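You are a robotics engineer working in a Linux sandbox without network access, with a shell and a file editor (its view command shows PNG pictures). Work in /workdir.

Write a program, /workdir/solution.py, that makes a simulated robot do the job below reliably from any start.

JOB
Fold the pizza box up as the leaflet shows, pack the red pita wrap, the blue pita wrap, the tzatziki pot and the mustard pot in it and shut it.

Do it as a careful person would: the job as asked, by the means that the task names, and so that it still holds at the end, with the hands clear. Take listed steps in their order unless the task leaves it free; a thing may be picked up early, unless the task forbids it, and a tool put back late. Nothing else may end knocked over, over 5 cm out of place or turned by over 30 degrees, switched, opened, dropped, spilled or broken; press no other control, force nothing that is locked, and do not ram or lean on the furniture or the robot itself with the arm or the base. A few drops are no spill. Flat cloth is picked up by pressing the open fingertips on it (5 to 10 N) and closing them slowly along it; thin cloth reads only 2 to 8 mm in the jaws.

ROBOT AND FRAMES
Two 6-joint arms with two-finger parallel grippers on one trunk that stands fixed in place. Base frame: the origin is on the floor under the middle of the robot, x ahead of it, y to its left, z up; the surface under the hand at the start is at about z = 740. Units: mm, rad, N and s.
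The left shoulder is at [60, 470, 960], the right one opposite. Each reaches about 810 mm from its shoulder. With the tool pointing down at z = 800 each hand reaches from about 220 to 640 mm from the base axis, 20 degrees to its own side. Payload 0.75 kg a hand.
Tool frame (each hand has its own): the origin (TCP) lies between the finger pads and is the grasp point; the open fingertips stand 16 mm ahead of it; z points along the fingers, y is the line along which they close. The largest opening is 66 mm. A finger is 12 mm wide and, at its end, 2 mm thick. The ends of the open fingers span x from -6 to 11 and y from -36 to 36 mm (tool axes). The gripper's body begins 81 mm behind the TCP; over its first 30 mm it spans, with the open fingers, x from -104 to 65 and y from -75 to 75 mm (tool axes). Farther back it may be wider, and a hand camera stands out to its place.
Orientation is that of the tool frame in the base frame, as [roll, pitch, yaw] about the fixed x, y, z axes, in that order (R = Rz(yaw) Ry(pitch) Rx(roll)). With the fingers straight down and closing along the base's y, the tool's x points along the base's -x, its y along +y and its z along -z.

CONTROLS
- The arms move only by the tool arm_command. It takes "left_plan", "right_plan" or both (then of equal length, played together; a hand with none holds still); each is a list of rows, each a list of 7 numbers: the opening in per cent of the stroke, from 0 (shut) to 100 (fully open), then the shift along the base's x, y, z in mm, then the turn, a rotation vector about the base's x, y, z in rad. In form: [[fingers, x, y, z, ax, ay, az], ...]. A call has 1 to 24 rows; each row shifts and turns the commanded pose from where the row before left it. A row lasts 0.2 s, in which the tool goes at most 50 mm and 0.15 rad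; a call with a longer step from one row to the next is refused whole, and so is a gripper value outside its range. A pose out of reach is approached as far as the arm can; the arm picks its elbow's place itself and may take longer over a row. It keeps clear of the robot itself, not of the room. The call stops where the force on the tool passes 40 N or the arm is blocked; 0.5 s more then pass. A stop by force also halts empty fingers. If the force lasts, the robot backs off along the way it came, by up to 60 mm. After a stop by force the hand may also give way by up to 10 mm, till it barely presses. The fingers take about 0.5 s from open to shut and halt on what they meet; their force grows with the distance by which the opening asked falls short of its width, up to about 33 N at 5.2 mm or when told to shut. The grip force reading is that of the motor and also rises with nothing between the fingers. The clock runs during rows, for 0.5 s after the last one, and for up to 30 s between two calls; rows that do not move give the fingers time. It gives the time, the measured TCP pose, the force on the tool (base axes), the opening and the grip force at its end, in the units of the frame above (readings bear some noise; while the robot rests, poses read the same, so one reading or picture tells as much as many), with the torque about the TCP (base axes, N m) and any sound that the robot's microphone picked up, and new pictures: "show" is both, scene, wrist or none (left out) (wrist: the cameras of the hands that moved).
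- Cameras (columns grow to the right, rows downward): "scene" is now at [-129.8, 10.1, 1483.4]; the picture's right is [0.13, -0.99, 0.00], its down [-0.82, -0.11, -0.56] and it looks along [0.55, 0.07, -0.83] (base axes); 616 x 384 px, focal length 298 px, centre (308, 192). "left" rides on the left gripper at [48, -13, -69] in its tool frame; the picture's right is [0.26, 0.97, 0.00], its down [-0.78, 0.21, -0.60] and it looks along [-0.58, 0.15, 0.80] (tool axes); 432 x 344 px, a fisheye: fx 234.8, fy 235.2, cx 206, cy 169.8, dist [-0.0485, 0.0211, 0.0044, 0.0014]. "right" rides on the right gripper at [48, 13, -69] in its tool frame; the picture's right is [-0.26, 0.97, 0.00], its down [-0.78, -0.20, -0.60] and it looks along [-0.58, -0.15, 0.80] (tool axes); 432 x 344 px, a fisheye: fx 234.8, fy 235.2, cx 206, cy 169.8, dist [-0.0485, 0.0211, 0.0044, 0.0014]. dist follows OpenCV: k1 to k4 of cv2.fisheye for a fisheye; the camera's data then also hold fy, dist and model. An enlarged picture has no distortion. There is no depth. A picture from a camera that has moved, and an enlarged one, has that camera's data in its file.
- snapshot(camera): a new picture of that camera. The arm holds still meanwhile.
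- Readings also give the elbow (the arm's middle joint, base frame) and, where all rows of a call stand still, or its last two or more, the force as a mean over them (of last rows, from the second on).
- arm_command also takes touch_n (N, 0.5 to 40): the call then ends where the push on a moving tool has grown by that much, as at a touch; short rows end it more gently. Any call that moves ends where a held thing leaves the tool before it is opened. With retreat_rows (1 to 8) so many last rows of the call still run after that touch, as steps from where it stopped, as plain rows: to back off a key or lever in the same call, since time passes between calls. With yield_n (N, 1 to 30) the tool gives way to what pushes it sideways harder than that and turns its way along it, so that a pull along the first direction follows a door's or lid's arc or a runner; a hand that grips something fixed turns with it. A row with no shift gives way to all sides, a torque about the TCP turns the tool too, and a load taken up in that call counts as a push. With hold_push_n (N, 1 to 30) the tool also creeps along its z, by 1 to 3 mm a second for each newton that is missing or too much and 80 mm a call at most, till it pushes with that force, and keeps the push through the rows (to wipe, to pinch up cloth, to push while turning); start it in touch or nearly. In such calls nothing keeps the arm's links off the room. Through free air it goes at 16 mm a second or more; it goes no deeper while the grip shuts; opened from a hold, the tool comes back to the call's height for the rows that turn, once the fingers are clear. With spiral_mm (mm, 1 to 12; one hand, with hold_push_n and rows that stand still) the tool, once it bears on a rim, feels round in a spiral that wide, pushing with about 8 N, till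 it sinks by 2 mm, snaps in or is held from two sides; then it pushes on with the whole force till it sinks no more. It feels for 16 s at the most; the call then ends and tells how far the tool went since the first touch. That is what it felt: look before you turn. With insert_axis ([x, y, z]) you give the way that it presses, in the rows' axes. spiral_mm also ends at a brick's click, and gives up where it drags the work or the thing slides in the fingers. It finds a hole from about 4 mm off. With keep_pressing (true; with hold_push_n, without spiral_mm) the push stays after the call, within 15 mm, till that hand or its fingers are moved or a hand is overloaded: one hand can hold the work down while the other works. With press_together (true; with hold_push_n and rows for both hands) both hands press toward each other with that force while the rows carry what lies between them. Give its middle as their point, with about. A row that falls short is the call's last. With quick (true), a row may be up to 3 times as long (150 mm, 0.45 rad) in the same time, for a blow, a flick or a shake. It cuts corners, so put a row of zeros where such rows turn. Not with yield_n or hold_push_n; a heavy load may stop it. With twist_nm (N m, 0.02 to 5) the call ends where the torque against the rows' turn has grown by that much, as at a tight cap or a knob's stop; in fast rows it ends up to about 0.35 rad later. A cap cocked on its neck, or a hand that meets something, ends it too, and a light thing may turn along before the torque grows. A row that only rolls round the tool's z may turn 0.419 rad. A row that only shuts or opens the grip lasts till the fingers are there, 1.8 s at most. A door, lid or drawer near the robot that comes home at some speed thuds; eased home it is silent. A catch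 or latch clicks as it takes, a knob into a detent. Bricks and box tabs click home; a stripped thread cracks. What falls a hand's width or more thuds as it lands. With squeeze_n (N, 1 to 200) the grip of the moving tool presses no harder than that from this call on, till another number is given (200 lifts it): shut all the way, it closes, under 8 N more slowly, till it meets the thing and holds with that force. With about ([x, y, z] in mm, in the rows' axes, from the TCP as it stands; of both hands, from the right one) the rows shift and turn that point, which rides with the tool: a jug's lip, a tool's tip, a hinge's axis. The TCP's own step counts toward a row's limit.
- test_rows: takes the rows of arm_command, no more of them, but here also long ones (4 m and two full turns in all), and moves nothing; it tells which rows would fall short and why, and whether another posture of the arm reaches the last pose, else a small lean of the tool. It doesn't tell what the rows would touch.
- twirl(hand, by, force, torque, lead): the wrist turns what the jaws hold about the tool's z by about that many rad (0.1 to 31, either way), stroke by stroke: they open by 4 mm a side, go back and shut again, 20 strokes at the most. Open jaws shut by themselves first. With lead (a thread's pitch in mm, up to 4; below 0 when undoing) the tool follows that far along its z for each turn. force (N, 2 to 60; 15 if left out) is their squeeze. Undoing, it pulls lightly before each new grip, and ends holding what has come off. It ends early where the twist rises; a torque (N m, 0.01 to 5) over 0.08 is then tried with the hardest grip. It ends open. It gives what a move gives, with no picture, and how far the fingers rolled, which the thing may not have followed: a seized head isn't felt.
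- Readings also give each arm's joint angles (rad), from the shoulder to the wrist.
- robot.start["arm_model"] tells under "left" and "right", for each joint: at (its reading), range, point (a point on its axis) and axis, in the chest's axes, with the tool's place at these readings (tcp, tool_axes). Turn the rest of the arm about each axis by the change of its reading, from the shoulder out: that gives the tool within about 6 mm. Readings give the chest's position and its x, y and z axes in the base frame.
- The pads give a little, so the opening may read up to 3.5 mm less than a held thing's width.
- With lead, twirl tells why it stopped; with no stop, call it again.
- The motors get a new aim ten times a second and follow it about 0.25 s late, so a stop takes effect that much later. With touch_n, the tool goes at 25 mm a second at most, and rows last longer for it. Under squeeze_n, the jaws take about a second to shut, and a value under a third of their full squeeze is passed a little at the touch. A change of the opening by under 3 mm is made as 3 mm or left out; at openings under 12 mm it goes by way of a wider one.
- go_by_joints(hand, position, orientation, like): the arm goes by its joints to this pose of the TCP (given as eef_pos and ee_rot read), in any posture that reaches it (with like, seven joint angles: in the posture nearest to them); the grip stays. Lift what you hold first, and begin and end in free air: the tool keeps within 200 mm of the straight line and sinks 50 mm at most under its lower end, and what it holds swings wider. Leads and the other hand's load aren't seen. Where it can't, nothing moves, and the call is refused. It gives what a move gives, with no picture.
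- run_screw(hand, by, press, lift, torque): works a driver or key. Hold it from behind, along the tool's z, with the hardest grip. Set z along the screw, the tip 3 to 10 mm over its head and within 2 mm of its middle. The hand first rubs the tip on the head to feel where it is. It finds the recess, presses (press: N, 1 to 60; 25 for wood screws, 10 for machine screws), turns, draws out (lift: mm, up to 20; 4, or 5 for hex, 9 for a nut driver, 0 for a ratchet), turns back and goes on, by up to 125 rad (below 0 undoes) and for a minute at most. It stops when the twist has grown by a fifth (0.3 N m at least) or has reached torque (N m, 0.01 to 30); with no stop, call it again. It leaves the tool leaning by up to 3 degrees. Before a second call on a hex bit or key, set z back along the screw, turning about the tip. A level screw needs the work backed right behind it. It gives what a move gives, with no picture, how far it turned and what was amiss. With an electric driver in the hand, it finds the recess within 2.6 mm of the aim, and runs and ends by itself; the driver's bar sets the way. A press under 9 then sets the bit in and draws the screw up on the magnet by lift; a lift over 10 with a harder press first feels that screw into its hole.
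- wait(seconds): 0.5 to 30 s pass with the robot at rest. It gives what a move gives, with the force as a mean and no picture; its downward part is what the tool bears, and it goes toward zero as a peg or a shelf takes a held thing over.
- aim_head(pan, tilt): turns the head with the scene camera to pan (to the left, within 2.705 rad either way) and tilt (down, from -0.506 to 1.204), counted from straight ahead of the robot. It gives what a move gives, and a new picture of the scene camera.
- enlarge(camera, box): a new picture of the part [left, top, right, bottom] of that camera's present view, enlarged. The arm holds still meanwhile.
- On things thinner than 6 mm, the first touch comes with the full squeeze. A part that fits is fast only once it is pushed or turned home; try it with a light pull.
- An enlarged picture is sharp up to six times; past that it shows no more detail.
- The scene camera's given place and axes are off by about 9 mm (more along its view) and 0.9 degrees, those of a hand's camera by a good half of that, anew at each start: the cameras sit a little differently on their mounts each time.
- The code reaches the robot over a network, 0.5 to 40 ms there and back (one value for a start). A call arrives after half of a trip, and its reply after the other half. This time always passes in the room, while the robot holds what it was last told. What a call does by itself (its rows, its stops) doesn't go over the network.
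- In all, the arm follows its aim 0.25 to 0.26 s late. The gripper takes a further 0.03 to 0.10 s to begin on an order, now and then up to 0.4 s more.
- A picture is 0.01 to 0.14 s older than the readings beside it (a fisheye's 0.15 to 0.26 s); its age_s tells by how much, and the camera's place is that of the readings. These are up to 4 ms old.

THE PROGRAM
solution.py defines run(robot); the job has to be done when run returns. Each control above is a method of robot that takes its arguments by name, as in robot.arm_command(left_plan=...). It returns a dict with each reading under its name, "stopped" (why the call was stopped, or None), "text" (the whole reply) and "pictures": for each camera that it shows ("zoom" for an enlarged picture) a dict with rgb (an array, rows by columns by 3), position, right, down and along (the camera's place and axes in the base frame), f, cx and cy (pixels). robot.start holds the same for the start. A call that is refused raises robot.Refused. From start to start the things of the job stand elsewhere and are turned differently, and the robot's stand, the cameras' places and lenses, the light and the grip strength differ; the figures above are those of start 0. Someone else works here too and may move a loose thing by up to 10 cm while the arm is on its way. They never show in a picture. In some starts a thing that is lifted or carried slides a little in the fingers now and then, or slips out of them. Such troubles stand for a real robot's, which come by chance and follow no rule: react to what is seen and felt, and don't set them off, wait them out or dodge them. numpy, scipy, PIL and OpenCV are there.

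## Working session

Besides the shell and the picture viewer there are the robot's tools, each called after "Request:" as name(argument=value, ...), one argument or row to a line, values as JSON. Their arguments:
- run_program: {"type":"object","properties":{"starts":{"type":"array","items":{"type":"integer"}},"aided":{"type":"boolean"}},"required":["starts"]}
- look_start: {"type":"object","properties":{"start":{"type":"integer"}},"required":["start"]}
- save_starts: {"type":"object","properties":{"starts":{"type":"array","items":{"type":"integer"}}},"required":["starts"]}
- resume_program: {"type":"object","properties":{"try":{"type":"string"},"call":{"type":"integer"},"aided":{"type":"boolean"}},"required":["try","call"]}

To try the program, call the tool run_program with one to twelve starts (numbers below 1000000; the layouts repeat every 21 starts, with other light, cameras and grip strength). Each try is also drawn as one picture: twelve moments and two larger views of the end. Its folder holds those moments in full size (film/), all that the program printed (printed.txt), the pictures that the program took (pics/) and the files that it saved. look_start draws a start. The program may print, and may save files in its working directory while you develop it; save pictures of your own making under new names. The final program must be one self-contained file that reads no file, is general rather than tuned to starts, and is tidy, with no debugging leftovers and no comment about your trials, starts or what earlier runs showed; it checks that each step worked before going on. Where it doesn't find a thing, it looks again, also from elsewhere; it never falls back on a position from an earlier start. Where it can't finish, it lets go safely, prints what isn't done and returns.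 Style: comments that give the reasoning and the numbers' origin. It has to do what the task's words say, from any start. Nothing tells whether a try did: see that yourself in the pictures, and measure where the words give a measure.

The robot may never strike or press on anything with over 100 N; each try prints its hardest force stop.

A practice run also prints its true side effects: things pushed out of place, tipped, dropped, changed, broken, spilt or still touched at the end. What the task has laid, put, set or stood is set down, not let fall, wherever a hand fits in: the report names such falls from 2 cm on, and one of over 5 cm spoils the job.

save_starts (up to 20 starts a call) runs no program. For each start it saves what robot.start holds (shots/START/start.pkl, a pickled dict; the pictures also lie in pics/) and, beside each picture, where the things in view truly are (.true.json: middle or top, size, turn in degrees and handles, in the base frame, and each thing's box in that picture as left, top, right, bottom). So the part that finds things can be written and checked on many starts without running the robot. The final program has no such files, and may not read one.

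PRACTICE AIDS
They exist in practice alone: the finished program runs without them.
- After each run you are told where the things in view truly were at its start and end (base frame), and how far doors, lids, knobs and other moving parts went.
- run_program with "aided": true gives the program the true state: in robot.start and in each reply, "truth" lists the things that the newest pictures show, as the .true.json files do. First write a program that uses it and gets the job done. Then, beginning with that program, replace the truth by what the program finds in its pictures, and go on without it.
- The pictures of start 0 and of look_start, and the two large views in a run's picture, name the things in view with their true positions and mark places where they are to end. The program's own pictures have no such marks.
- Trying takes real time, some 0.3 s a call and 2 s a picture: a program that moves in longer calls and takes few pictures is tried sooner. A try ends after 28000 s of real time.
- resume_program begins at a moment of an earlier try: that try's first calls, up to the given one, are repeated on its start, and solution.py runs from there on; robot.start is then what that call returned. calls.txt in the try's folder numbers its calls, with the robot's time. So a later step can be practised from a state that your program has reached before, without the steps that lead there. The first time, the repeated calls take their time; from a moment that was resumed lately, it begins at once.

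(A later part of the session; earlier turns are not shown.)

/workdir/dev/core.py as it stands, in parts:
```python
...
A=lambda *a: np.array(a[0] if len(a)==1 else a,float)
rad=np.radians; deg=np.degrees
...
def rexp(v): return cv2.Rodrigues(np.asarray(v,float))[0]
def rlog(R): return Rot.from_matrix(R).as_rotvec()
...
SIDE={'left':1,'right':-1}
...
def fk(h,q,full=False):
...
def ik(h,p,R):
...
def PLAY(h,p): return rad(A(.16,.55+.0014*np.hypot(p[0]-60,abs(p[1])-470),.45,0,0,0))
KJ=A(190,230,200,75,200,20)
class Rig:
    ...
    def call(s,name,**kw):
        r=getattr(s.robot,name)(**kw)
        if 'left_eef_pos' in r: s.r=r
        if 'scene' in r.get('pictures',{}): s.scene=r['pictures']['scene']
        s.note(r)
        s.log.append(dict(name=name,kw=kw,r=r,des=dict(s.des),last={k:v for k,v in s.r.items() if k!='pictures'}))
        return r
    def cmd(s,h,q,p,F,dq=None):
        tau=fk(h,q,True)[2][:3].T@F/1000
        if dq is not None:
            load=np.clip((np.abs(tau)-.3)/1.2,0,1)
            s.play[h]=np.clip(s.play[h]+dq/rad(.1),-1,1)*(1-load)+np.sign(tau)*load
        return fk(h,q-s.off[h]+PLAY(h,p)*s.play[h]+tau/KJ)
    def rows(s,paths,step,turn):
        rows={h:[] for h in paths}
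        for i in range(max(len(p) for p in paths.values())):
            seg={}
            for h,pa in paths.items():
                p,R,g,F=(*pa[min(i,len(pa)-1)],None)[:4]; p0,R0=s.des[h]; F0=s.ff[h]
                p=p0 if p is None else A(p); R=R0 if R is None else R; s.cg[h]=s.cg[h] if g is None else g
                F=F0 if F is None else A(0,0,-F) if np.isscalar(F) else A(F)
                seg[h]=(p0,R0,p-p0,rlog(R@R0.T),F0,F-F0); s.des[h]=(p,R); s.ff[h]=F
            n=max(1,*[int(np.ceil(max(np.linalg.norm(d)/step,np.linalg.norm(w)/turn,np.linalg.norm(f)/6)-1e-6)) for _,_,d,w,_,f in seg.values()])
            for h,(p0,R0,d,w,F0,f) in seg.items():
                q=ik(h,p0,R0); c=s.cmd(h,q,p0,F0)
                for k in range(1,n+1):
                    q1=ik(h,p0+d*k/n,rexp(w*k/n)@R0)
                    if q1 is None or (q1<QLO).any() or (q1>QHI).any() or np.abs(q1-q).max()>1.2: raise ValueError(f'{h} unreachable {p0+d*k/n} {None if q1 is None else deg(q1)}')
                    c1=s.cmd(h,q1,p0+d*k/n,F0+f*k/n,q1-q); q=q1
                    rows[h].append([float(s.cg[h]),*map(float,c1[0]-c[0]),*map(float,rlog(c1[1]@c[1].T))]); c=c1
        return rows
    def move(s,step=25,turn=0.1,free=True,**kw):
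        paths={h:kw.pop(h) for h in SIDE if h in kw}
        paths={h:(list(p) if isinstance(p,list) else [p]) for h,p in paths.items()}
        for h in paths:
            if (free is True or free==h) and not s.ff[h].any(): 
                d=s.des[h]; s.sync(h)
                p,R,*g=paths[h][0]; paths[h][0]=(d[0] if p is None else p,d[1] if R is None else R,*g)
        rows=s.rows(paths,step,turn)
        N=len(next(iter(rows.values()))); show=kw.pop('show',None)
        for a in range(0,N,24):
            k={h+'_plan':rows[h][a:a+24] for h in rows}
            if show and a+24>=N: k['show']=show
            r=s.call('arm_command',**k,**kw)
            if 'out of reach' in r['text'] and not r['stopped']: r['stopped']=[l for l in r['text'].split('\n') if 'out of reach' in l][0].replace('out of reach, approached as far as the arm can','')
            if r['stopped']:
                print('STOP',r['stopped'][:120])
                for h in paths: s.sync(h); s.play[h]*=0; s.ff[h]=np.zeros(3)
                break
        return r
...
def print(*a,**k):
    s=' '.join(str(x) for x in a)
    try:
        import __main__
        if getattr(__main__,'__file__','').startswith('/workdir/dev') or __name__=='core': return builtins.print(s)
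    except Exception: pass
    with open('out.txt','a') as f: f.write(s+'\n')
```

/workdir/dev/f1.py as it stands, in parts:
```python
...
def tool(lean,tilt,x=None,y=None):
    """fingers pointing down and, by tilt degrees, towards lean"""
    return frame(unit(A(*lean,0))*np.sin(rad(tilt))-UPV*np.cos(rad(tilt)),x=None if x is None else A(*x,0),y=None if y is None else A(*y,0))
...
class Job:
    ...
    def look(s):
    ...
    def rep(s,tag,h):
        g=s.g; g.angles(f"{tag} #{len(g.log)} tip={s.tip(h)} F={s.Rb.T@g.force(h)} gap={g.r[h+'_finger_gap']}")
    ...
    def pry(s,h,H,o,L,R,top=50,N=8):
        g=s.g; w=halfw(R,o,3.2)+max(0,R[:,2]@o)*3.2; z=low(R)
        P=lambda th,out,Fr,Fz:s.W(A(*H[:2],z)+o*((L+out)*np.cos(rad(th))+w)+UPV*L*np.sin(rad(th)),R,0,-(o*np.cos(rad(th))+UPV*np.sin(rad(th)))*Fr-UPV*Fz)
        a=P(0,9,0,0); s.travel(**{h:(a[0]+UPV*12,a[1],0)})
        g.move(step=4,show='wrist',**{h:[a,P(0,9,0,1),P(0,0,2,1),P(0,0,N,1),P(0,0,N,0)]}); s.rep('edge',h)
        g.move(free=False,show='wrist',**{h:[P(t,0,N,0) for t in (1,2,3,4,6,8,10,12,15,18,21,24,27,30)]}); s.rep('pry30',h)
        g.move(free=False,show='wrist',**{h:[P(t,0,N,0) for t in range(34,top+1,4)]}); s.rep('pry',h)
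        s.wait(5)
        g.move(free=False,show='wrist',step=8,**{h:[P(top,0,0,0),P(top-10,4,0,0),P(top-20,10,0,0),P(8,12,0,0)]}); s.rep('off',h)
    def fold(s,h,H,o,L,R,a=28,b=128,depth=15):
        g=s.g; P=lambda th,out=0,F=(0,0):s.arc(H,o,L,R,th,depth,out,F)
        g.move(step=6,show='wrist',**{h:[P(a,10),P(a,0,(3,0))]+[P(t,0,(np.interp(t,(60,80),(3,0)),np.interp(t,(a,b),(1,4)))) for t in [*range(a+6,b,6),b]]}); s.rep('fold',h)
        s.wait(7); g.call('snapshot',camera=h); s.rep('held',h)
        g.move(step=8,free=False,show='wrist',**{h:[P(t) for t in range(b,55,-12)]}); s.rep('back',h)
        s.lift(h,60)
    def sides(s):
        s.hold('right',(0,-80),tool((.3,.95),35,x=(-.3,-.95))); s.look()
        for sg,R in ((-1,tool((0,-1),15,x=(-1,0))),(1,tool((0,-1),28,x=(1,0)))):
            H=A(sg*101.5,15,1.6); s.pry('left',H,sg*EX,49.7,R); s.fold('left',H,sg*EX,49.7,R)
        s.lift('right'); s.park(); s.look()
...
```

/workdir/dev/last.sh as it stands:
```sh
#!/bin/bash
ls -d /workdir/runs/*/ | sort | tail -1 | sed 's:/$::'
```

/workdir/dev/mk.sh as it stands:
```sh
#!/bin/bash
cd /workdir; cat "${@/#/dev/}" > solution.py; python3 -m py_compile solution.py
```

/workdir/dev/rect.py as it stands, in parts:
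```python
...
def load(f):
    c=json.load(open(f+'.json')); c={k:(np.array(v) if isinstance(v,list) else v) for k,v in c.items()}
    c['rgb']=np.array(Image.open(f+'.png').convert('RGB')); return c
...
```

Request:
run_program(
  starts=[4],
  aided=true,
)

```text
start 4: the program ran to its end; ended at 105 s after 45 calls; force stops 0; side effects: none; picture: runs/027_start4/film.png
truly, at the start (base frame, mm): pizza box middle [421.0, 130.0, 741.0], turned 180.0 degrees; red pita wrap middle [511.0, 491.0, 757.0], turned 43.0 degrees; pizza box inside top [421.0, 128.0, 743.0], turned 180.0 degrees; blue pita wrap middle [507.0, -371.0, 757.0], turned -161.0 degrees; tzatziki pot middle [343.0, 400.0, 756.0], turned -138.0 degrees; mustard pot middle [379.0, -352.0, 756.0], turned -132.0 degrees; pizza box right back ear middle [294.0, 0.0, 741.0], turned to 0.0 degrees (shut 90.0, open 0.0); pizza box back wall middle [420.0, -2.0, 741.0], turned to -0.0 degrees (shut 90.0, open 0.0); pizza box right lid wing middle [303.0, -130.0, 741.0], turned to 0.0 degrees (shut 90.0, open 0.0); pizza box lid middle [419.0, -128.0, 741.0], turned to 0.0 degrees (shut 90.0, open 0.0); pizza box right side middle [295.0, 130.0, 741.0], turned to 0.0 degrees (shut 90.0, open 0.0); pizza box left back ear middle [546.0, -2.0, 741.0], turned to 0.0 degrees (shut 90.0, open 0.0); pizza box left lid wing middle [536.0, -132.0, 741.0], turned to 0.0 degrees (shut 90.0, open 0.0); pizza box right front ear middle [296.0, 263.0, 741.0], turned to -0.0 degrees (shut 90.0, open 0.0); pizza box lid flap middle [418.0, -249.0, 741.0], turned to 0.0 degrees (shut 90.0, open 0.0); pizza box front wall middle [422.0, 261.0, 741.0], turned to -0.0 degrees (shut 90.0, open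 0.0)
truly, at the end (base frame, mm): pizza box middle [401.0, 133.0, 741.0], turned -172.0 degrees; red pita wrap middle [511.0, 491.0, 757.0], turned 43.0 degrees; pizza box inside top [402.0, 131.0, 743.0], turned -172.0 degrees; blue pita wrap middle [507.0, -371.0, 757.0], turned -161.0 degrees; tzatziki pot middle [343.0, 400.0, 756.0], turned -138.0 degrees; mustard pot middle [379.0, -352.0, 756.0], turned -132.0 degrees; pizza box inner wall middle [376.0, 318.0, 742.0], turned to -0.0 degrees (shut 90.0, open 0.0); pizza box wall top middle [380.0, 291.0, 742.0], turned to -0.0 degrees (shut 90.0, open 0.0); pizza box front wall middle [384.0, 263.0, 742.0], turned to 0.0 degrees (shut 90.0, open 0.0); light bulb middle [200.0, 720.0, 1060.0], turned 90.0 degrees; pizza box right front ear middle [259.0, 247.0, 742.0], turned to -0.0 degrees (shut 90.0, open 0.0); pizza box left front ear middle [509.0, 281.0, 742.0], turned to 0.0 degrees (shut 90.0, open 0.0); pizza box lid flap middle [452.0, -242.0, 741.0], turned to 0.0 degrees (shut 90.0, open 0.0); light bulb middle [120.0, 720.0, 1060.0], turned 90.0 degrees; pizza box right lid wing middle [321.0, -141.0, 742.0], turned to 0.0 degrees (shut 90.0, open 0.0); pizza box right side middle [276.0, 116.0, 742.0], turned to 1.3 degrees (shut 90.0, open 0.0)
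truly, parts that move: pizza box right back ear turns from 90 (shut) to 0 (open) degrees: 0 at the start, 0 to 0 on the way, 0 at the end; pizza box back wall turns from 90 (shut) to 0 (open) degrees: -0 at the start, -0 to 0.1 on the way, 0 at the end; pizza box right lid wing turns from 90 (shut) to 0 (open) degrees: 0 at the start, 0 to 0 on the way, 0 at the end; pizza box lid turns from 90 (shut) to 0 (open) degrees: 0 at the start, -0.1 to 0 on the way, -0 at the end; pizza box right side turns from 90 (shut) to 0 (open) degrees: 0 at the start, 0 to 1.4 on the way, 1.3 at the end; pizza box left back ear turns from 90 (shut) to 0 (open) degrees: 0 at the start, 0 to 0.2 on the way, 0.2 at the end; pizza box left lid wing turns from 90 (shut) to 0 (open) degrees: 0 at the start, 0 to 0 on the way, 0 at the end; pizza box right front ear turns from 90 (shut) to 0 (open) degrees: -0 at the start, -0 to -0 on the way, -0 at the end
```

```bash
cd /workdir; cat $(dev/last.sh)/out.txt; tail -5 $(dev/last.sh)/printed.txt
```

```text
look |  | box ([421.0, 130.0, 741.0], 180.0, 0)
look |  | box ([421.0, 131.0, 741.0], 180.0, 0)
edge #15 tip=[-154.7   12.7    2.2] F=[-7.9  1.6 -1.3] gap=0.0 | Rside=1 | box ([423.0, 129.0, 741.0], 179.0, 0)
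pry30 #16 tip=[-145.4   15.9   22.4] F=[-0.9  0.4 -4.1] gap=0.0 | Rside=1 | box ([424.0, 129.0, 741.0], 179.0, 0)
pry #17 tip=[-139.5   19.8   26.1] F=[-1.4  1.5 -2.3] gap=0.0 | Rside=1 | box ([424.0, 129.0, 741.0], 179.0, 0)
off #19 tip=[-169.8   16.9    8.4] F=[ 1.2 -0.7  1.9] gap=0.0 | Rside=1 | box ([424.0, 129.0, 741.0], 179.0, 0)
fold #20 tip=[-84.5  10.6  26.1] F=[-4.   2.6  1.8] gap=0.0 | Rside=1 | box ([424.0, 129.0, 741.0], 179.0, 0)
held #22 tip=[-81.9   8.6  27.3] F=[-2.6  2.   1. ] gap=0.0 | Rside=1 | box ([424.0, 129.0, 741.0], 179.0, 0)
back #23 tip=[-140.5    9.5   26.6] F=[ 1.9 -2.6 -1.4] gap=0.0 | Rside=1 | box ([424.0, 129.0, 741.0], 179.0, 0)
edge #30 tip=[158.   18.3  -0.6] F=[6.9 1.7 9.5] gap=0.0 | Rside=1 | box ([424.0, 129.0, 741.0], 179.0, 0)
pry30 #31 tip=[146.1  27.   -0.1] F=[18.1 -1.2 -0.8] gap=0.0 | Rside=1 | box ([415.0, 131.0, 741.0], -179.0, 0)
pry #32 tip=[130.1  28.7   2.1] F=[16.1 -2.3 -2.4] gap=0.0 | Lside=1 Rside=1 | box ([400.0, 134.0, 741.0], -173.0, 0)
off #34 tip=[166.9  15.8   5.7] F=[-10.    3.7   1.6] gap=0.0 | Rside=1 | box ([400.0, 134.0, 741.0], -172.0, 0)
fold #35 tip=[72.9 11.8  3.7] F=[ 6.7 -3.5 -2.7] gap=0.0 | Rside=1 | box ([400.0, 134.0, 741.0], -172.0, 0)
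held #37 tip=[71.9 11.6  5.2] F=[ 4.6 -2.3 -1.9] gap=0.0 | Rside=1 | box ([400.0, 134.0, 741.0], -172.0, 0)
back #38 tip=[141.4   7.8  29.9] F=[-8.7  2.7  1.3] gap=0.0 | Rside=1 | box ([400.0, 134.0, 741.0], -172.0, 0)
look | Rside=1 | box ([401.0, 133.0, 741.0], -172.0, 0)
```

```bash
cd /workdir; python3 - <<'EOF'
s=open('dev/core.py').read()
a=s.index("    def cmd(s,h,q,p,F,dq=None):"); b=s.index("    def rows(")
s=s[:a]+'''    def cmd(s,h,q,p,F,moving=False):
        v=q+fk(h,q,True)[2][:3].T@F/1000/KJ
        if moving: s.play[h]=np.clip(s.play[h]+(v-s.v)/rad(.1),-1,1)
        s.v=v
        return fk(h,v-s.off[h]+PLAY(h,p)*s.play[h])
'''+s[b:]
s=s.replace("F0+f*k/n,q1-q); q=q1","F0+f*k/n,True); q=q1")
open('dev/core.py','w').write(s)
s=open('dev/f1.py').read()
s=s.replace("[a,P(0,9,0,1),P(0,0,2,1),P(0,0,N,1),P(0,0,N,0)]","[a,P(0,9,0,3),P(0,0,2,3),P(0,0,N,2),P(0,0,N,2)]")
s=s.replace("for t in (1,2,3,4,6,8,10,12,15,18,21,24,27,30)]}); s.rep('pry30',h)","for t in (1,2,3,4,6,8,10)]}); s.rep('pry10',h)\n        g.move(free=False,show='wrist',**{h:[P(t,0,N,0) for t in (12,15,18,21,24,27,30)]}); s.rep('pry30',h)")
s=s.replace("s.fold('left',H,sg*EX,49.7,R)","s.g.truth[{1:'left',-1:'right'}[sg]+' side']['now']>10 and s.fold('left',H,sg*EX,49.7,R)")
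open('dev/f1.py','w').write(s)
EOF
cat > dev/j.py <<'EOF'
def job(g,j):
    j.look(); j.sides()
EOF
dev/mk.sh core.py f1.py j.py; head -12 runs/027_start4/calls.txt
```

```text
1 1.1 s aim_head
2 4.7 s arm_command
3 5.4 s arm_command
4 6.2 s arm_command
5 6.2 s enlarge
6 10.8 s arm_command
7 11.5 s arm_command
8 12.2 s arm_command
9 13.0 s arm_command
10 14.7 s arm_command
11 14.8 s enlarge
12 18.1 s arm_command
```

Request:
resume_program(
  try="027_start4",
  call=4,
  aided=true,
)

```text
start 4: the program crashed; ended at 35 s after 17 calls; force stops 0; side effects: pita box is still touched; picture: runs/028_start4/film.png
truly, at the start (base frame, mm): pizza box middle [421.0, 130.0, 741.0], turned 180.0 degrees; red pita wrap middle [511.0, 491.0, 757.0], turned 43.0 degrees; pizza box inside top [421.0, 128.0, 743.0], turned 180.0 degrees; blue pita wrap middle [507.0, -371.0, 757.0], turned -161.0 degrees; tzatziki pot middle [343.0, 400.0, 756.0], turned -138.0 degrees; mustard pot middle [379.0, -352.0, 756.0], turned -132.0 degrees; pizza box right back ear middle [294.0, 0.0, 741.0], turned to 0.0 degrees (shut 90.0, open 0.0); pizza box back wall middle [420.0, -2.0, 741.0], turned to -0.0 degrees (shut 90.0, open 0.0); pizza box right lid wing middle [303.0, -130.0, 741.0], turned to 0.0 degrees (shut 90.0, open 0.0); pizza box lid middle [419.0, -128.0, 741.0], turned to 0.0 degrees (shut 90.0, open 0.0); pizza box right side middle [295.0, 130.0, 741.0], turned to 0.0 degrees (shut 90.0, open 0.0); pizza box left back ear middle [546.0, -2.0, 741.0], turned to 0.0 degrees (shut 90.0, open 0.0); pizza box left lid wing middle [536.0, -132.0, 741.0], turned to 0.0 degrees (shut 90.0, open 0.0); pizza box right front ear middle [296.0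, 263.0, 741.0], turned to -0.0 degrees (shut 90.0, open 0.0); pizza box lid flap middle [418.0, -249.0, 741.0], turned to 0.0 degrees (shut 90.0, open 0.0); pizza box front wall middle [422.0, 261.0, 741.0], turned to -0.0 degrees (shut 90.0, open 0.0)
truly, at the end (base frame, mm): pizza box middle [426.0, 130.0, 741.0], turned 178.0 degrees; red pita wrap middle [511.0, 491.0, 757.0], turned 43.0 degrees; pizza box inside top [426.0, 128.0, 743.0], turned 178.0 degrees; blue pita wrap middle [507.0, -371.0, 757.0], turned -161.0 degrees; tzatziki pot middle [343.0, 400.0, 756.0], turned -138.0 degrees; mustard pot middle [379.0, -352.0, 756.0], turned -132.0 degrees; pizza box back wall middle [422.0, -1.0, 741.0], turned to 0.1 degrees (shut 90.0, open 0.0); pizza box right side middle [300.0, 134.0, 742.0], turned to 1.0 degrees (shut 90.0, open 0.0); pizza box right front ear middle [304.0, 266.0, 742.0], turned to 0.0 degrees (shut 90.0, open 0.0); pizza box right back ear middle [296.0, 3.0, 742.0], turned to 0.0 degrees (shut 90.0, open 0.0); pizza box left back ear middle [548.0, -4.0, 742.0], turned to 0.1 degrees (shut 90.0, open 0.0); pizza box left side middle [552.0, 126.0, 742.0], turned to 0.1 degrees (shut 90.0, open 0.0); pizza box lid middle [418.0, -127.0, 742.0], turned to -0.1 degrees (shut 90.0, open 0.0); pizza box right lid wing middle [302.0, -127.0, 742.0], turned to 0.0 degrees (shut 90.0, open 0.0); pizza box front wall middle [430.0, 261.0, 742.0], turned to 0.1 degrees (shut 90.0, open 0.0); pizza box left lid wing middle [535.0, -134.0, 742.0], turned to -0.0 degrees (shut 90.0, open 0.0)
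truly, parts that move: pizza box right back ear turns from 90 (shut) to 0 (open) degrees: 0 at the start, 0 to 0 on the way, 0 at the end; pizza box back wall turns from 90 (shut) to 0 (open) degrees: -0 at the start, -0 to 0.1 on the way, 0.1 at the end; pizza box right lid wing turns from 90 (shut) to 0 (open) degrees: 0 at the start, 0 to 0 on the way, 0 at the end; pizza box lid turns from 90 (shut) to 0 (open) degrees: 0 at the start, -0.1 to 0 on the way, -0.1 at the end; pizza box right side turns from 90 (shut) to 0 (open) degrees: 0 at the start, 0 to 1 on the way, 1 at the end; pizza box left back ear turns from 90 (shut) to 0 (open) degrees: 0 at the start, 0 to 0.1 on the way, 0.1 at the end; pizza box left lid wing turns from 90 (shut) to 0 (open) degrees: 0 at the start, 0 to 0 on the way, -0 at the end; pizza box right front ear turns from 90 (shut) to 0 (open) degrees: -0 at the start, -0 to -0 on the way, 0 at the end
Traceback (most recent call last):
  File "solution.py", line 240, in run
    try: job(g,j)
         ~~~^^^^^
  File "solution.py", line 243, in job
    j.look(); j.sides()
              ~~~~~~~^^
  File "solution.py", line 234, in sides
    H=A(sg*101.5,15,1.6); s.pry('left',H,sg*EX,49.7,R); s.g.truth[{1:'left',-1:'right'}[sg]+' side']['now']>10 and s.fold('left',H,sg*EX,49.7,R)
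                          ~~~~~^^^^^^^^^^^^^^^^^^^^^^^
  File "solution.py", line 218, in pry
    a=P(0,9,0,0); s.travel(**{h:(a[0]+UPV*12,a[1],0)})
                  ~~~~~~~~^^^^^^^^^^^^^^^^^^^^^^^^^^^^
  File "solution.py", line 200, in travel
    g.move(step=42,turn=.14,**P)
    ~~~~~~^^^^^^^^^^^^^^^^^^^^^^
  File "solution.py", line 121, in move
    r=s.call('arm_command',**k,**kw)
  File "solution.py", line 80, in call
    r=getattr(s.robot,name)(**kw)
Refused: row 1 steps farther than a row can; nothing moved
```

```bash
cd /workdir; cat $(dev/last.sh)/out.txt; tail -5 $(dev/last.sh)/printed.txt
```

```text
look |  | box ([421.0, 130.0, 741.0], 180.0, 0)
look |  | box ([423.0, 132.0, 741.0], 180.0, 0)
edge #11 tip=[-156.4   14.5    1.3] F=[-6.6  3.5 -3.5] gap=0.0 | Rside=1 | box ([424.0, 131.0, 741.0], 179.0, 0)
pry10 #12 tip=[-146.6   12.    11.9] F=[-0.4 -0.5 -3.3] gap=0.0 | Rside=1 | box ([426.0, 130.0, 741.0], 178.0, 0)
pry30 #13 tip=[-142.9   14.5   25.1] F=[-0.8 -0.4 -3.6] gap=0.0 | Rside=1 | box ([426.0, 130.0, 741.0], 178.0, 0)
pry #14 tip=[-135.4   16.4   35.3] F=[-0.7  0.3 -3.9] gap=0.0 | Rside=1 | box ([426.0, 130.0, 741.0], 178.0, 0)
off #16 tip=[-169.1   17.     7.4] F=[ 0.6 -0.7  1.4] gap=0.0 | Rside=1 | box ([426.0, 130.0, 741.0], 178.0, 0)
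           ~~~~~~~~~~~~^^
Refused: row 1 steps farther than a row can; nothing moved
```

```bash
cd /workdir; python3 - <<'EOF'
s=open('dev/core.py').read()
s=s.replace("""        rows=s.rows(paths,step,turn)
""","""        rows=s.rows(paths,step,turn)
        parts=np.max([np.ceil(np.maximum(np.linalg.norm(A(r)[:,1:4],axis=1)/49,np.linalg.norm(A(r)[:,4:],axis=1)/.148)+1e-9) for r in rows.values()],0).astype(int)
        rows={h:[[x[0],*(v/int(k) for v in x[1:])] for x,k in zip(r,parts) for _ in range(k)] for h,r in rows.items()}
""")
open('dev/core.py','w').write(s)
import pickle,sys
sys.path.insert(0,'dev')
import numpy as np
L=pickle.load(open('runs/028_start4/log.pkl','rb'))
for i,e in enumerate(L): print(i+1,e['name'],e['last']['right_eef_pos'],e['last']['right_wrist_force'],e['last']['left_eef_pos'],e['last']['left_wrist_force'])
EOF
ls runs/028_start4/pics
```

```text
1 snapshot [323.1, -469.2, 948.0] [0.3, 0.2, 2.2] [333.6, 469.5, 952.1] [4.0, -1.0, 0.5]
2 enlarge [323.1, -469.2, 948.0] [0.3, 0.2, 2.2] [333.6, 469.5, 952.1] [4.0, -1.0, 0.5]
3 arm_command [410.3, 36.6, 758.9] [-3.0, -2.6, 9.4] [333.2, 469.8, 952.2] [4.0, 0.4, -0.9]
4 arm_command [411.9, 37.7, 760.8] [-1.1, -0.3, -3.0] [333.1, 469.9, 952.2] [4.0, -0.6, -0.1]
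5 arm_command [416.1, 40.0, 773.6] [2.1, 3.9, -3.6] [333.1, 469.9, 952.2] [3.2, 0.3, 0.2]
6 arm_command [414.0, 38.1, 771.3] [5.9, 5.6, -2.3] [333.1, 469.9, 952.3] [3.1, -0.1, 0.1]
7 arm_command [413.0, 39.0, 758.8] [3.2, 2.4, 16.6] [332.9, 469.7, 952.1] [2.8, 0.6, -0.5]
8 enlarge [413.0, 39.0, 758.8] [3.2, 2.4, 16.6] [332.9, 469.7, 952.1] [2.8, 0.6, -0.5]
9 arm_command [412.9, 38.9, 758.8] [3.5, 5.0, 15.3] [258.5, 155.9, 768.9] [0.8, -0.8, 2.0]
10 arm_command [412.9, 38.9, 758.8] [3.4, 4.4, 17.2] [261.6, 149.2, 767.9] [-2.1, 3.1, 1.9]
11 arm_command [413.5, 38.6, 758.7] [3.4, 2.7, 15.4] [271.1, 149.2, 757.5] [-6.6, 3.6, -3.5]
12 arm_command [414.6, 37.6, 758.8] [3.7, 2.1, 16.6] [280.5, 146.9, 768.2] [-0.4, -0.5, -3.3]
13 arm_command [414.5, 37.5, 758.8] [3.4, 2.8, 15.7] [284.4, 149.2, 781.5] [-0.8, -0.4, -3.6]
14 arm_command [414.5, 37.5, 758.8] [3.9, 2.6, 14.7] [292.0, 150.9, 791.8] [-0.7, 0.3, -3.9]
15 wait [414.5, 37.5, 758.8] [2.5, 2.3, 15.3] [293.5, 149.7, 793.9] [0.0, 0.0, -3.1]
16 arm_command [414.4, 37.5, 758.8] [3.3, 2.2, 14.9] [258.5, 151.7, 763.6] [0.6, -0.7, 1.4]
006_scene.json
006_scene.png
007_zoom.json
007_zoom.png
014_zoom.json
014_zoom.png
018_left.json
018_left.png
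019_left.json
019_left.png
021_left.json
021_left.png
022_left.json
022_left.png
025_left.json
025_left.png
```

```bash
cd /workdir; cat > dev/err.py <<'EOF'
from core import *
import sys
def recon(run,st):
    L=pickle.load(open(f'/workdir/runs/{run}/log.pkl','rb')); S=pickle.load(open(f'/workdir/shots/{st}/start.pkl','rb'))
    out=[]; C={}; D={}
    for h in SIDE: C[h]=(A(S[h+'_eef_pos']),Rot.from_euler('xyz',S[h+'_ee_rot']).as_matrix()); D[h]=np.zeros(6)
    for i,e in enumerate(L):
        for h in SIDE:
            rows=e['kw'].get(h+'_plan') if e['name']=='arm_command' else None
            v=np.zeros(6)
            for r in rows or []:
                q0=ik(h,*C[h]); C[h]=(C[h][0]+A(r[1:4]),rexp(A(r[4:]))@C[h][1]); q1=ik(h,*C[h])
                if q1 is not None and q0 is not None: v=q1-q0; D[h]=np.clip(D[h]+v/rad(1),-1,1)
            if rows or e['name']=='wait':
                q=np.delete(A(e['last'][h+'_joint angles']),2); qc=ik(h,*C[h])
                if qc is not None: out.append((i+1,h,e['name'],q,qc-q,D[h].copy(),v,A(e['last'][h+'_wrist_force']),A(e['last'][h+'_wrist_torque'])))
    return out
if __name__=='__main__':
    np.set_printoptions(precision=2,suppress=True,linewidth=220,formatter={'float':lambda x:f'{x:5.2f}'})
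    for i,h,n,q,e,D,v,F,T in recon(sys.argv[1],sys.argv[2]):
        if h=='left':
            J=fk(h,q,True)[2]; tau=J[:3].T@F/1000+J[3:].T@T
            print(f'{i:2d}',n[0],'e',deg(e),'v',deg(v)[:3],'tau',-tau)
EOF
cd dev; python3 err.py 027_start4 4
```

```text
 2 a e [ 0.30 -0.52  0.53 -0.67 -0.99  0.29] v [ 0.00  0.00  0.00] tau [-0.20  0.01  1.41 -0.11  0.79 -0.01]
 3 a e [ 0.37  1.01  0.54 -0.81 -1.02  0.51] v [ 0.70  2.34  0.01] tau [ 0.04  0.42  0.71 -0.04  0.05 -0.01]
 4 a e [ 0.28 -0.83  0.52 -0.82 -0.88  0.69] v [-0.50 -2.24  0.04] tau [ 0.14  0.14  1.56  0.12  0.78 -0.00]
12 a e [ 0.24  1.39 -0.36 -0.07 -0.25  0.12] v [ 0.00  6.13  0.49] tau [-0.14  0.59  0.56 -0.05  0.07  0.00]
13 a e [-0.11  1.14 -1.19  1.06  0.24 -1.30] v [ 0.06  0.03 -1.23] tau [ 0.34 -0.16 -1.34  0.18 -0.63  0.02]
14 a e [-0.29 -0.97 -0.83  0.82  0.16 -1.18] v [-0.59 -2.40  0.36] tau [-0.01 -1.09 -0.36  0.08  0.10  0.04]
15 a e [-0.76 -0.49 -1.51 -0.48 -0.15  0.02] v [ 0.00 -1.00 -0.07] tau [-2.30 -1.85 -3.11 -0.09 -1.70  0.05]
16 a e [-0.22 -0.65 -1.19 -0.02  0.32 -0.02] v [-0.14  0.07 -0.16] tau [-0.12 -1.65 -1.17  0.01 -0.19 -0.06]
17 a e [-0.36 -0.25 -1.16  0.12  0.37 -0.34] v [-0.28 -0.10 -0.37] tau [-0.06 -1.14 -1.27  0.07 -0.32 -0.02]
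18 w e [-0.25 -0.20 -0.88  0.12  0.26 -0.39] v [ 0.00  0.00  0.00] tau [-0.45 -0.69 -0.65 -0.03 -0.14  0.00]
19 a e [ 0.07  1.44 -0.52  0.63 -0.19 -1.02] v [ 0.43  0.81  0.43] tau [ 0.20  0.83  0.82 -0.01  0.18  0.02]
20 a e [-0.16  1.26 -1.89 -0.51  0.94  0.34] v [-0.20  0.41 -0.32] tau [-0.57 -0.01 -1.48  0.01 -0.84  0.00]
21 w e [-0.16  1.03 -1.20 -0.11  0.59  0.17] v [ 0.00  0.00  0.00] tau [-0.26 -0.04 -1.01  0.03 -0.50 -0.00]
23 a e [-0.02  0.14 -0.45  0.38  0.00 -0.45] v [ 0.55  0.64  0.71] tau [-0.06 -0.14  0.91 -0.02  0.36  0.06]
24 a e [-0.02 -0.88 -1.28  0.12  0.72 -0.22] v [-0.00 -1.59 -0.55] tau [ 0.16 -1.43 -0.91  0.07 -0.02 -0.05]
25 a e [-0.03 -0.42  0.60  0.18 -1.93 -0.81] v [-0.92  1.44 -2.37] tau [-0.64 -0.61 -2.17  0.20 -1.65  0.01]
26 a e [-0.30  0.12  0.85  1.11 -2.01 -1.25] v [ 0.00  3.66  0.19] tau [-0.22  1.41  1.28 -0.29  0.54 -0.03]
27 a e [-0.22 -3.25  1.94  1.56 -2.75 -1.66] v [-0.27 -4.17  1.21] tau [ 0.63  0.62  2.32 -0.20  2.02  0.02]
28 a e [-0.30 -3.00  1.56  1.58 -2.31 -1.49] v [-0.07 -0.84  1.51] tau [ 1.64  0.36  2.36  0.08  2.22  0.01]
29 a e [-0.30 -0.17  0.80  1.28 -1.94 -1.27] v [-0.00  2.83 -0.75] tau [-0.33  0.72 -0.41  0.01 -0.84  0.03]
30 a e [ 1.11  0.11  1.90  1.21 -1.12 -1.44] v [ 0.00 -0.14 -0.11] tau [ 3.18  7.26  5.05 -0.31  1.87  0.09]
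31 a e [ 1.44 -1.39  1.54  1.39 -0.71 -0.97] v [ 0.03 -0.46  0.55] tau [ 5.02  3.27  5.34  0.25  3.88  0.00]
32 a e [ 1.16 -2.22  1.51  1.59 -1.11 -1.14] v [ 0.07 -0.71  1.00] tau [ 3.72  1.81  4.36  0.24  3.27  0.04]
33 w e [ 0.42 -1.99  1.22  1.41 -1.34 -1.14] v [ 0.00  0.00  0.00] tau [ 1.36  1.14  2.27  0.03  1.67  0.06]
34 a e [-0.35 -0.17  0.48  1.37 -1.85 -1.32] v [-0.12  1.42 -1.66] tau [-1.18 -0.97 -2.35  0.09 -1.89  0.02]
35 a e [-0.11 -2.47  1.39  2.29 -2.14 -2.35] v [ 0.10 -0.13  0.64] tau [ 0.54 -0.07  1.83 -0.14  1.25  0.03]
36 w e [-0.16 -2.18  1.16  2.29 -2.02 -2.35] v [ 0.00  0.00  0.00] tau [ 0.45 -0.07  1.25 -0.13  0.88 -0.01]
38 a e [-0.33 -0.03  0.18  1.41 -1.52 -1.58] v [-0.20  1.16 -1.78] tau [-1.40 -0.67 -2.17  0.02 -1.62 -0.01]
39 a e [-0.22 -3.34  1.34  1.23 -2.15 -1.30] v [-0.00 -0.91 -0.65] tau [-0.12 -2.15 -1.13  0.22  0.02 -0.01]
41 a e [ 0.10 -1.20  0.64 -1.21 -0.59  0.96] v [-1.01 -2.32  2.80] tau [-0.13  0.22  1.95 -0.19  1.30 -0.04]
42 a e [ 0.28 -0.60  0.43 -0.92 -0.43  0.56] v [ 0.00  0.00  0.00] tau [ 0.41  0.03  1.40  0.25  1.00 -0.01]
43 a e [ 0.06 -0.49  0.44 -0.47 -1.12  0.33] v [-1.14 -0.57  3.28] tau [-0.00  0.00  1.65  0.01  0.93  0.01]
44 a e [ 0.20  0.77  0.24 -0.71 -0.83  0.73] v [-0.20  1.14  0.03] tau [-0.26  0.14  0.82 -0.13  0.29 -0.01]
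```

```bash
cd /workdir; cat > dev/j.py <<'EOF'
def job(g,j):
    g.play={h:np.zeros(6) for h in SIDE}
    C={h:(A(g.r[h+'_eef_pos']),Rot.from_euler('xyz',g.r[h+'_ee_rot']).as_matrix()) for h in SIDE}
    def to(Q,n):
        rows={}
        for h in SIDE:
            q0=ik(h,*C[h]); rows[h+'_plan']=[]
            for k in range(1,n+1):
                c=fk(h,q0+(Q[h]-q0)*k/n); rows[h+'_plan'].append([100.,*map(float,c[0]-C[h][0]),*map(float,rlog(c[1]@C[h][1].T))]); C[h]=c
        g.call('arm_command',**rows)
    for (x,y,z),t,xx in (((380,300,900),0,(-1,0)),((300,250,830),0,(-1,0)),((500,200,830),15,(-1,0)),((560,130,830),28,(-1,0)),((560,130,830),28,(0,-1)),((430,200,830),40,(0,1)),((350,400,830),0,(0,1)),((430,130,1000),20,(-1,0))):
        Q={}
        for h in SIDE:
            sg=SIDE[h]; Q[h]=ik(h,A(x,sg*y,z),tool((.5,-sg*.8),t,x=(xx[0],xx[1]*sg)))
        to(Q,20)
        for d,n in ((2,6),(-2,8),(2,8),(-2,2),(2,2),(-2,24)):
            to({h:Q[h]+rad(d)*A(1,1,1,1.5,1.5,1.5) for h in SIDE},n)
        g.call('wait',seconds=5)
EOF
dev/mk.sh core.py f1.py j.py
```

```text
(no output)
```

Request:
run_program(
  starts=[4,17,30],
  aided=true,
)

```text
start 4: the program crashed; ended at 81 s after 29 calls; force stops 0; side effects: none; picture: runs/029_start4/film.png
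truly, at the start (base frame, mm): pizza box middle [421.0, 130.0, 741.0], turned 180.0 degrees; red pita wrap middle [511.0, 491.0, 757.0], turned 43.0 degrees; pizza box inside top [421.0, 128.0, 743.0], turned 180.0 degrees; blue pita wrap middle [507.0, -371.0, 757.0], turned -161.0 degrees; tzatziki pot middle [343.0, 400.0, 756.0], turned -138.0 degrees; mustard pot middle [379.0, -352.0, 756.0], turned -132.0 degrees; pizza box right back ear middle [294.0, 0.0, 741.0], turned to 0.0 degrees (shut 90.0, open 0.0); pizza box back wall middle [420.0, -2.0, 741.0], turned to -0.0 degrees (shut 90.0, open 0.0); pizza box right lid wing middle [303.0, -130.0, 741.0], turned to 0.0 degrees (shut 90.0, open 0.0); pizza box lid middle [419.0, -128.0, 741.0], turned to 0.0 degrees (shut 90.0, open 0.0); pizza box right side middle [295.0, 130.0, 741.0], turned to 0.0 degrees (shut 90.0, open 0.0); pizza box left back ear middle [546.0, -2.0, 741.0], turned to 0.0 degrees (shut 90.0, open 0.0); pizza box left lid wing middle [536.0, -132.0, 741.0], turned to 0.0 degrees (shut 90.0, open 0.0); pizza box right front ear middle [296.0, 263.0, 741.0], turned to -0.0 degrees (shut 90.0, open 0.0); pizza box lid flap middle [418.0, -249.0, 741.0], turned to 0.0 degrees (shut 90.0, open 0.0); pizza box front wall middle [422.0, 261.0, 741.0], turned to -0.0 degrees (shut 90.0, open 0.0)
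truly, at the end (base frame, mm): pizza box middle [421.0, 130.0, 741.0], turned 180.0 degrees; red pita wrap middle [511.0, 491.0, 757.0], turned 43.0 degrees; pizza box inside top [421.0, 128.0, 743.0], turned 180.0 degrees; blue pita wrap middle [507.0, -371.0, 757.0], turned -161.0 degrees; tzatziki pot middle [343.0, 400.0, 756.0], turned -138.0 degrees; mustard pot middle [379.0, -352.0, 756.0], turned -132.0 degrees; pizza box left side middle [547.0, 129.0, 741.0], turned to 0.0 degrees (shut 90.0, open 0.0); pizza box left lid wing middle [536.0, -132.0, 741.0], turned to 0.0 degrees (shut 90.0, open 0.0); pizza box lid middle [419.0, -128.0, 741.0], turned to 0.0 degrees (shut 90.0, open 0.0); pizza box left back ear middle [546.0, -2.0, 741.0], turned to 0.0 degrees (shut 90.0, open 0.0); pizza box left front ear middle [548.0, 261.0, 741.0], turned to -0.0 degrees (shut 90.0, open 0.0); pizza box back wall middle [420.0, -2.0, 741.0], turned to -0.0 degrees (shut 90.0, open 0.0); pizza box lid flap middle [418.0, -249.0, 741.0], turned to 0.0 degrees (shut 90.0, open 0.0); pizza box front wall middle [422.0, 261.0, 741.0], turned to -0.0 degrees (shut 90.0, open 0.0); pizza box wall top middle [422.0, 289.0, 741.0], turned to 0.0 degrees (shut 90.0, open 0.0); pizza box inner wall middle [422.0, 316.0, 741.0], turned to 0.0 degrees (shut 90.0, open 0.0)
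truly, parts that move: pizza box right back ear turns from 90 (shut) to 0 (open) degrees: 0 at the start, 0 to 0 on the way, 0 at the end; pizza box back wall turns from 90 (shut) to 0 (open) degrees: -0 at the start, -0 to -0 on the way, -0 at the end; pizza box right lid wing turns from 90 (shut) to 0 (open) degrees: 0 at the start, 0 to 0 on the way, 0 at the end; pizza box lid turns from 90 (shut) to 0 (open) degrees: 0 at the start, 0 to 0 on the way, 0 at the end; pizza box right side turns from 90 (shut) to 0 (open) degrees: 0 at the start, 0 to 0 on the way, 0 at the end; pizza box left back ear turns from 90 (shut) to 0 (open) degrees: 0 at the start, 0 to 0 on the way, 0 at the end; pizza box left lid wing turns from 90 (shut) to 0 (open) degrees: 0 at the start, 0 to 0 on the way, 0 at the end; pizza box right front ear turns from 90 (shut) to 0 (open) degrees: -0 at the start, -0 to -0 on the way, -0 at the end
Traceback (most recent call last):
  File "solution.py", line 242, in run
    try: job(g,j)
         ~~~^^^^^
  File "solution.py", line 260, in job
    to({h:Q[h]+rad(d)*A(1,1,1,1.5,1.5,1.5) for h in SIDE},n)
    ~~^^^^^^^^^^^^^^^^^^^^^^^^^^^^^^^^^^^^^^^^^^^^^^^^^^^^^^
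  File "solution.py", line 253, in to
    g.call('arm_command',**rows)
    ~~~~~~^^^^^^^^^^^^^^^^^^^^^^
  File "solution.py", line 80, in call
    r=getattr(s.robot,name)(**kw)
Refused: row 1 steps farther than a row can; nothing moved

start 17: the program crashed; ended at 80 s after 29 calls; force stops 0; side effects: none; picture: runs/029_start17/film.png
truly, at the start (base frame, mm): pizza box middle [408.0, 104.0, 741.0], turned 170.0 degrees; red pita wrap middle [550.0, 432.0, 757.0], turned -138.0 degrees; pizza box inside top [407.0, 103.0, 743.0], turned 170.0 degrees; blue pita wrap middle [521.0, -430.0, 757.0], turned -67.0 degrees; tzatziki pot middle [309.0, 378.0, 756.0], turned 58.0 degrees; mustard pot middle [335.0, -362.0, 756.0], turned -9.0 degrees; pizza box lid middle [364.0, -149.0, 741.0], turned to 0.0 degrees (shut 90.0, open 0.0); pizza box right lid wing middle [249.0, -133.0, 741.0], turned to 0.0 degrees (shut 90.0, open 0.0); pizza box back wall middle [386.0, -25.0, 741.0], turned to -0.0 degrees (shut 90.0, open 0.0); pizza box right back ear middle [262.0, -4.0, 741.0], turned to 0.0 degrees (shut 90.0, open 0.0); pizza box left lid wing middle [479.0, -172.0, 741.0], turned to 0.0 degrees (shut 90.0, open 0.0); pizza box lid flap middle [344.0, -269.0, 741.0], turned to 0.0 degrees (shut 90.0, open 0.0); pizza box right front ear middle [306.0, 256.0, 741.0], turned to -0.0 degrees (shut 90.0, open 0.0); pizza box front wall middle [430.0, 234.0, 741.0], turned to -0.0 degrees (shut 90.0, open 0.0); pizza box wall top middle [434.0, 261.0, 741.0], turned to -0.0 degrees (shut 90.0, open 0.0); pizza box left back ear middle [510.0, -46.0, 741.0], turned to 0.0 degrees (shut 90.0, open 0.0)
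truly, at the end (base frame, mm): pizza box middle [408.0, 104.0, 741.0], turned 170.0 degrees; red pita wrap middle [550.0, 432.0, 757.0], turned -138.0 degrees; pizza box inside top [407.0, 103.0, 743.0], turned 170.0 degrees; blue pita wrap middle [521.0, -430.0, 757.0], turned -67.0 degrees; tzatziki pot middle [309.0, 378.0, 756.0], turned 58.0 degrees; mustard pot middle [335.0, -362.0, 756.0], turned -9.0 degrees; pizza box left side middle [532.0, 83.0, 741.0], turned to 0.0 degrees (shut 90.0, open 0.0); pizza box left lid wing middle [479.0, -172.0, 741.0], turned to 0.0 degrees (shut 90.0, open 0.0); pizza box left back ear middle [510.0, -46.0, 741.0], turned to 0.0 degrees (shut 90.0, open 0.0); pizza box left front ear middle [554.0, 214.0, 741.0], turned to -0.0 degrees (shut 90.0, open 0.0); pizza box front wall middle [430.0, 234.0, 741.0], turned to -0.0 degrees (shut 90.0, open 0.0); pizza box lid middle [364.0, -149.0, 741.0], turned to 0.0 degrees (shut 90.0, open 0.0); pizza box wall top middle [434.0, 261.0, 741.0], turned to -0.0 degrees (shut 90.0, open 0.0); pizza box back wall middle [386.0, -25.0, 741.0], turned to -0.0 degrees (shut 90.0, open 0.0); pizza box inner wall middle [439.0, 288.0, 741.0], turned to 0.0 degrees (shut 90.0, open 0.0); pizza box lid flap middle [344.0, -269.0, 741.0], turned to 0.0 degrees (shut 90.0, open 0.0)
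truly, parts that move: pizza box lid turns from 90 (shut) to 0 (open) degrees: 0 at the start, 0 to 0 on the way, 0 at the end; pizza box right lid wing turns from 90 (shut) to 0 (open) degrees: 0 at the start, 0 to 0 on the way, 0 at the end; pizza box back wall turns from 90 (shut) to 0 (open) degrees: -0 at the start, -0 to -0 on the way, -0 at the end; pizza box right back ear turns from 90 (shut) to 0 (open) degrees: 0 at the start, 0 to 0 on the way, 0 at the end; pizza box left lid wing turns from 90 (shut) to 0 (open) degrees: 0 at the start, 0 to 0 on the way, 0 at the end; pizza box lid flap turns from 90 (shut) to 0 (open) degrees: 0 at the start, 0 to 0 on the way, 0 at the end; pizza box right front ear turns from 90 (shut) to 0 (open) degrees: -0 at the start, -0 to -0 on the way, -0 at the end; pizza box front wall turns from 90 (shut) to 0 (open) degrees: -0 at the start, -0 to -0 on the way, -0 at the end
Traceback (most recent call last):
  File "solution.py", line 242, in run
    try: job(g,j)
         ~~~^^^^^
  File "solution.py", line 260, in job
    to({h:Q[h]+rad(d)*A(1,1,1,1.5,1.5,1.5) for h in SIDE},n)
    ~~^^^^^^^^^^^^^^^^^^^^^^^^^^^^^^^^^^^^^^^^^^^^^^^^^^^^^^
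  File "solution.py", line 253, in to
    g.call('arm_command',**rows)
    ~~~~~~^^^^^^^^^^^^^^^^^^^^^^
  File "solution.py", line 80, in call
    r=getattr(s.robot,name)(**kw)
Refused: row 1 steps farther than a row can; nothing moved

start 30: the program crashed; ended at 80 s after 29 calls; force stops 0; side effects: none; picture: runs/029_start30/film.png
truly, at the start (base frame, mm): pizza box middle [440.0, 49.0, 741.0], turned -178.0 degrees; red pita wrap middle [567.0, 480.0, 757.0], turned 115.0 degrees; pizza box inside top [440.0, 47.0, 743.0], turned -178.0 degrees; blue pita wrap middle [454.0, -490.0, 757.0], turned 80.0 degrees; tzatziki pot middle [402.0, 416.0, 756.0], turned -63.0 degrees; mustard pot middle [281.0, -305.0, 756.0], turned -124.0 degrees; pizza box right front ear middle [309.0, 176.0, 741.0], turned to -0.0 degrees (shut 90.0, open 0.0); pizza box front wall middle [435.0, 180.0, 741.0], turned to -0.0 degrees (shut 90.0, open 0.0); pizza box wall top middle [434.0, 208.0, 741.0], turned to 0.0 degrees (shut 90.0, open 0.0); pizza box inner wall middle [432.0, 235.0, 741.0], turned to 0.0 degrees (shut 90.0, open 0.0); pizza box right side middle [314.0, 44.0, 741.0], turned to 0.0 degrees (shut 90.0, open 0.0); pizza box left front ear middle [561.0, 187.0, 741.0], turned to -0.0 degrees (shut 90.0, open 0.0); pizza box right back ear middle [320.0, -87.0, 741.0], turned to 0.0 degrees (shut 90.0, open 0.0); pizza box right lid wing middle [335.0, -216.0, 741.0], turned to 0.0 degrees (shut 90.0, open 0.0); pizza box left side middle [566.0, 54.0, 741.0], turned to 0.0 degrees (shut 90.0, open 0.0); pizza box back wall middle [446.0, -82.0, 741.0], turned to -0.0 degrees (shut 90.0, open 0.0)
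truly, at the end (base frame, mm): pizza box middle [440.0, 49.0, 741.0], turned -178.0 degrees; red pita wrap middle [567.0, 480.0, 757.0], turned 115.0 degrees; pizza box inside top [440.0, 47.0, 743.0], turned -178.0 degrees; blue pita wrap middle [454.0, -490.0, 757.0], turned 80.0 degrees; tzatziki pot middle [402.0, 416.0, 756.0], turned -63.0 degrees; mustard pot middle [281.0, -305.0, 756.0], turned -124.0 degrees; pizza box left back ear middle [572.0, -76.0, 741.0], turned to 0.0 degrees (shut 90.0, open 0.0); pizza box left side middle [566.0, 54.0, 741.0], turned to 0.0 degrees (shut 90.0, open 0.0); pizza box left front ear middle [561.0, 187.0, 741.0], turned to -0.0 degrees (shut 90.0, open 0.0); pizza box back wall middle [446.0, -82.0, 741.0], turned to -0.0 degrees (shut 90.0, open 0.0); pizza box left lid wing middle [568.0, -206.0, 741.0], turned to 0.0 degrees (shut 90.0, open 0.0); pizza box front wall middle [435.0, 180.0, 741.0], turned to -0.0 degrees (shut 90.0, open 0.0); pizza box lid middle [451.0, -208.0, 741.0], turned to 0.0 degrees (shut 90.0, open 0.0); pizza box wall top middle [434.0, 208.0, 741.0], turned to 0.0 degrees (shut 90.0, open 0.0); pizza box inner wall middle [432.0, 235.0, 741.0], turned to 0.0 degrees (shut 90.0, open 0.0); pizza box right back ear middle [320.0, -87.0, 741.0], turned to 0.0 degrees (shut 90.0, open 0.0)
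truly, parts that move: pizza box right front ear turns from 90 (shut) to 0 (open) degrees: -0 at the start, -0 to -0 on the way, -0 at the end; pizza box front wall turns from 90 (shut) to 0 (open) degrees: -0 at the start, -0 to -0 on the way, -0 at the end; pizza box wall top turns from 90 (shut) to 0 (open) degrees: 0 at the start, 0 to 0 on the way, 0 at the end; pizza box inner wall turns from 90 (shut) to 0 (open) degrees: 0 at the start, 0 to 0 on the way, 0 at the end; pizza box right side turns from 90 (shut) to 0 (open) degrees: 0 at the start, 0 to 0 on the way, 0 at the end; pizza box left front ear turns from 90 (shut) to 0 (open) degrees: -0 at the start, -0 to -0 on the way, -0 at the end; pizza box right back ear turns from 90 (shut) to 0 (open) degrees: 0 at the start, 0 to 0 on the way, 0 at the end; pizza box right lid wing turns from 90 (shut) to 0 (open) degrees: 0 at the start, 0 to 0 on the way, 0 at the end
Traceback (most recent call last):
  File "solution.py", line 242, in run
    try: job(g,j)
         ~~~^^^^^
  File "solution.py", line 260, in job
    to({h:Q[h]+rad(d)*A(1,1,1,1.5,1.5,1.5) for h in SIDE},n)
    ~~^^^^^^^^^^^^^^^^^^^^^^^^^^^^^^^^^^^^^^^^^^^^^^^^^^^^^^
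  File "solution.py", line 253, in to
    g.call('arm_command',**rows)
    ~~~~~~^^^^^^^^^^^^^^^^^^^^^^
  File "solution.py", line 80, in call
    r=getattr(s.robot,name)(**kw)
Refused: row 1 steps farther than a row can; nothing moved
```

```bash
cd /workdir/dev; ls ../runs | tail -3; cat > id1.py <<'EOF'
from err import *
np.set_printoptions(precision=2,suppress=True,linewidth=220,formatter={'float':lambda x:f'{x:5.2f}'})
for st in (4,17,30):
    D=recon(f'029_start{st}',st)
    for h in SIDE:
        d=[x for x in D if x[1]==h]
        for k in range(8):
            E=deg(A([x[4] for x in d[8*k:8*k+8]])); q=d[8*k][3]
            if st==4 and h=='left': print('   sh',E[:,1],'el',E[:,2])
            if st==4 or k in (1,3): print(st,h[0],k,'r',np.hypot(*(fk(h,q)[0]-A(60,470*SIDE[h],0))[:2]).round(),'half',(E[3]-E[2])/2,'mid',(E[3]+E[2])/2)
EOF
python3 id1.py
```

```text
029_start17
029_start30
029_start4
   sh [ 0.94  0.93 -1.18  1.22 -1.29  1.11 -1.06 -0.89] el [ 0.12 -0.00 -0.68 -0.12 -0.68  0.28 -0.68 -0.62]
4 l 0 r 363.0 half [ 0.11  1.20  0.28  0.31  0.25  0.11] mid [ 0.08  0.02 -0.40 -0.11 -0.05  0.16]
   sh [ 1.47  1.35 -0.53  1.46 -0.65  1.69 -0.76 -0.53] el [-0.46 -0.35 -1.14 -0.35 -1.14 -0.35 -1.03 -0.85]
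4 l 1 r 326.0 half [ 0.11  1.00  0.40  0.39  0.25 -0.09] mid [-0.00  0.46 -0.74  0.09  0.11 -0.00]
   sh [ 0.81  0.98 -1.93  0.80 -1.59  0.80 -1.82 -1.59] el [-1.44 -0.93 -1.15 -0.53 -1.66 -0.47 -1.15 -0.92]
4 l 2 r 512.0 half [ 0.14  1.37  0.31  0.31  0.34  0.11] mid [ 0.17 -0.56 -0.84 -0.48  0.30  0.39]
   sh [ 0.59  0.64 -2.22  0.75] el [-1.49 -0.87 -1.26 -0.87]
4 l 3 r 598.0 half [ 0.14  1.48  0.20  0.22  0.45  0.25] mid [ 0.11 -0.73 -1.06 -0.54  0.60  0.43]Traceback (most recent call last):
  File "/workdir/dev/id1.py", line 8, in <module>
    E=deg(A([x[4] for x in d[8*k:8*k+8]])); q=d[8*k][3]
                                              ~^^^^^
IndexError: list index out of range
```

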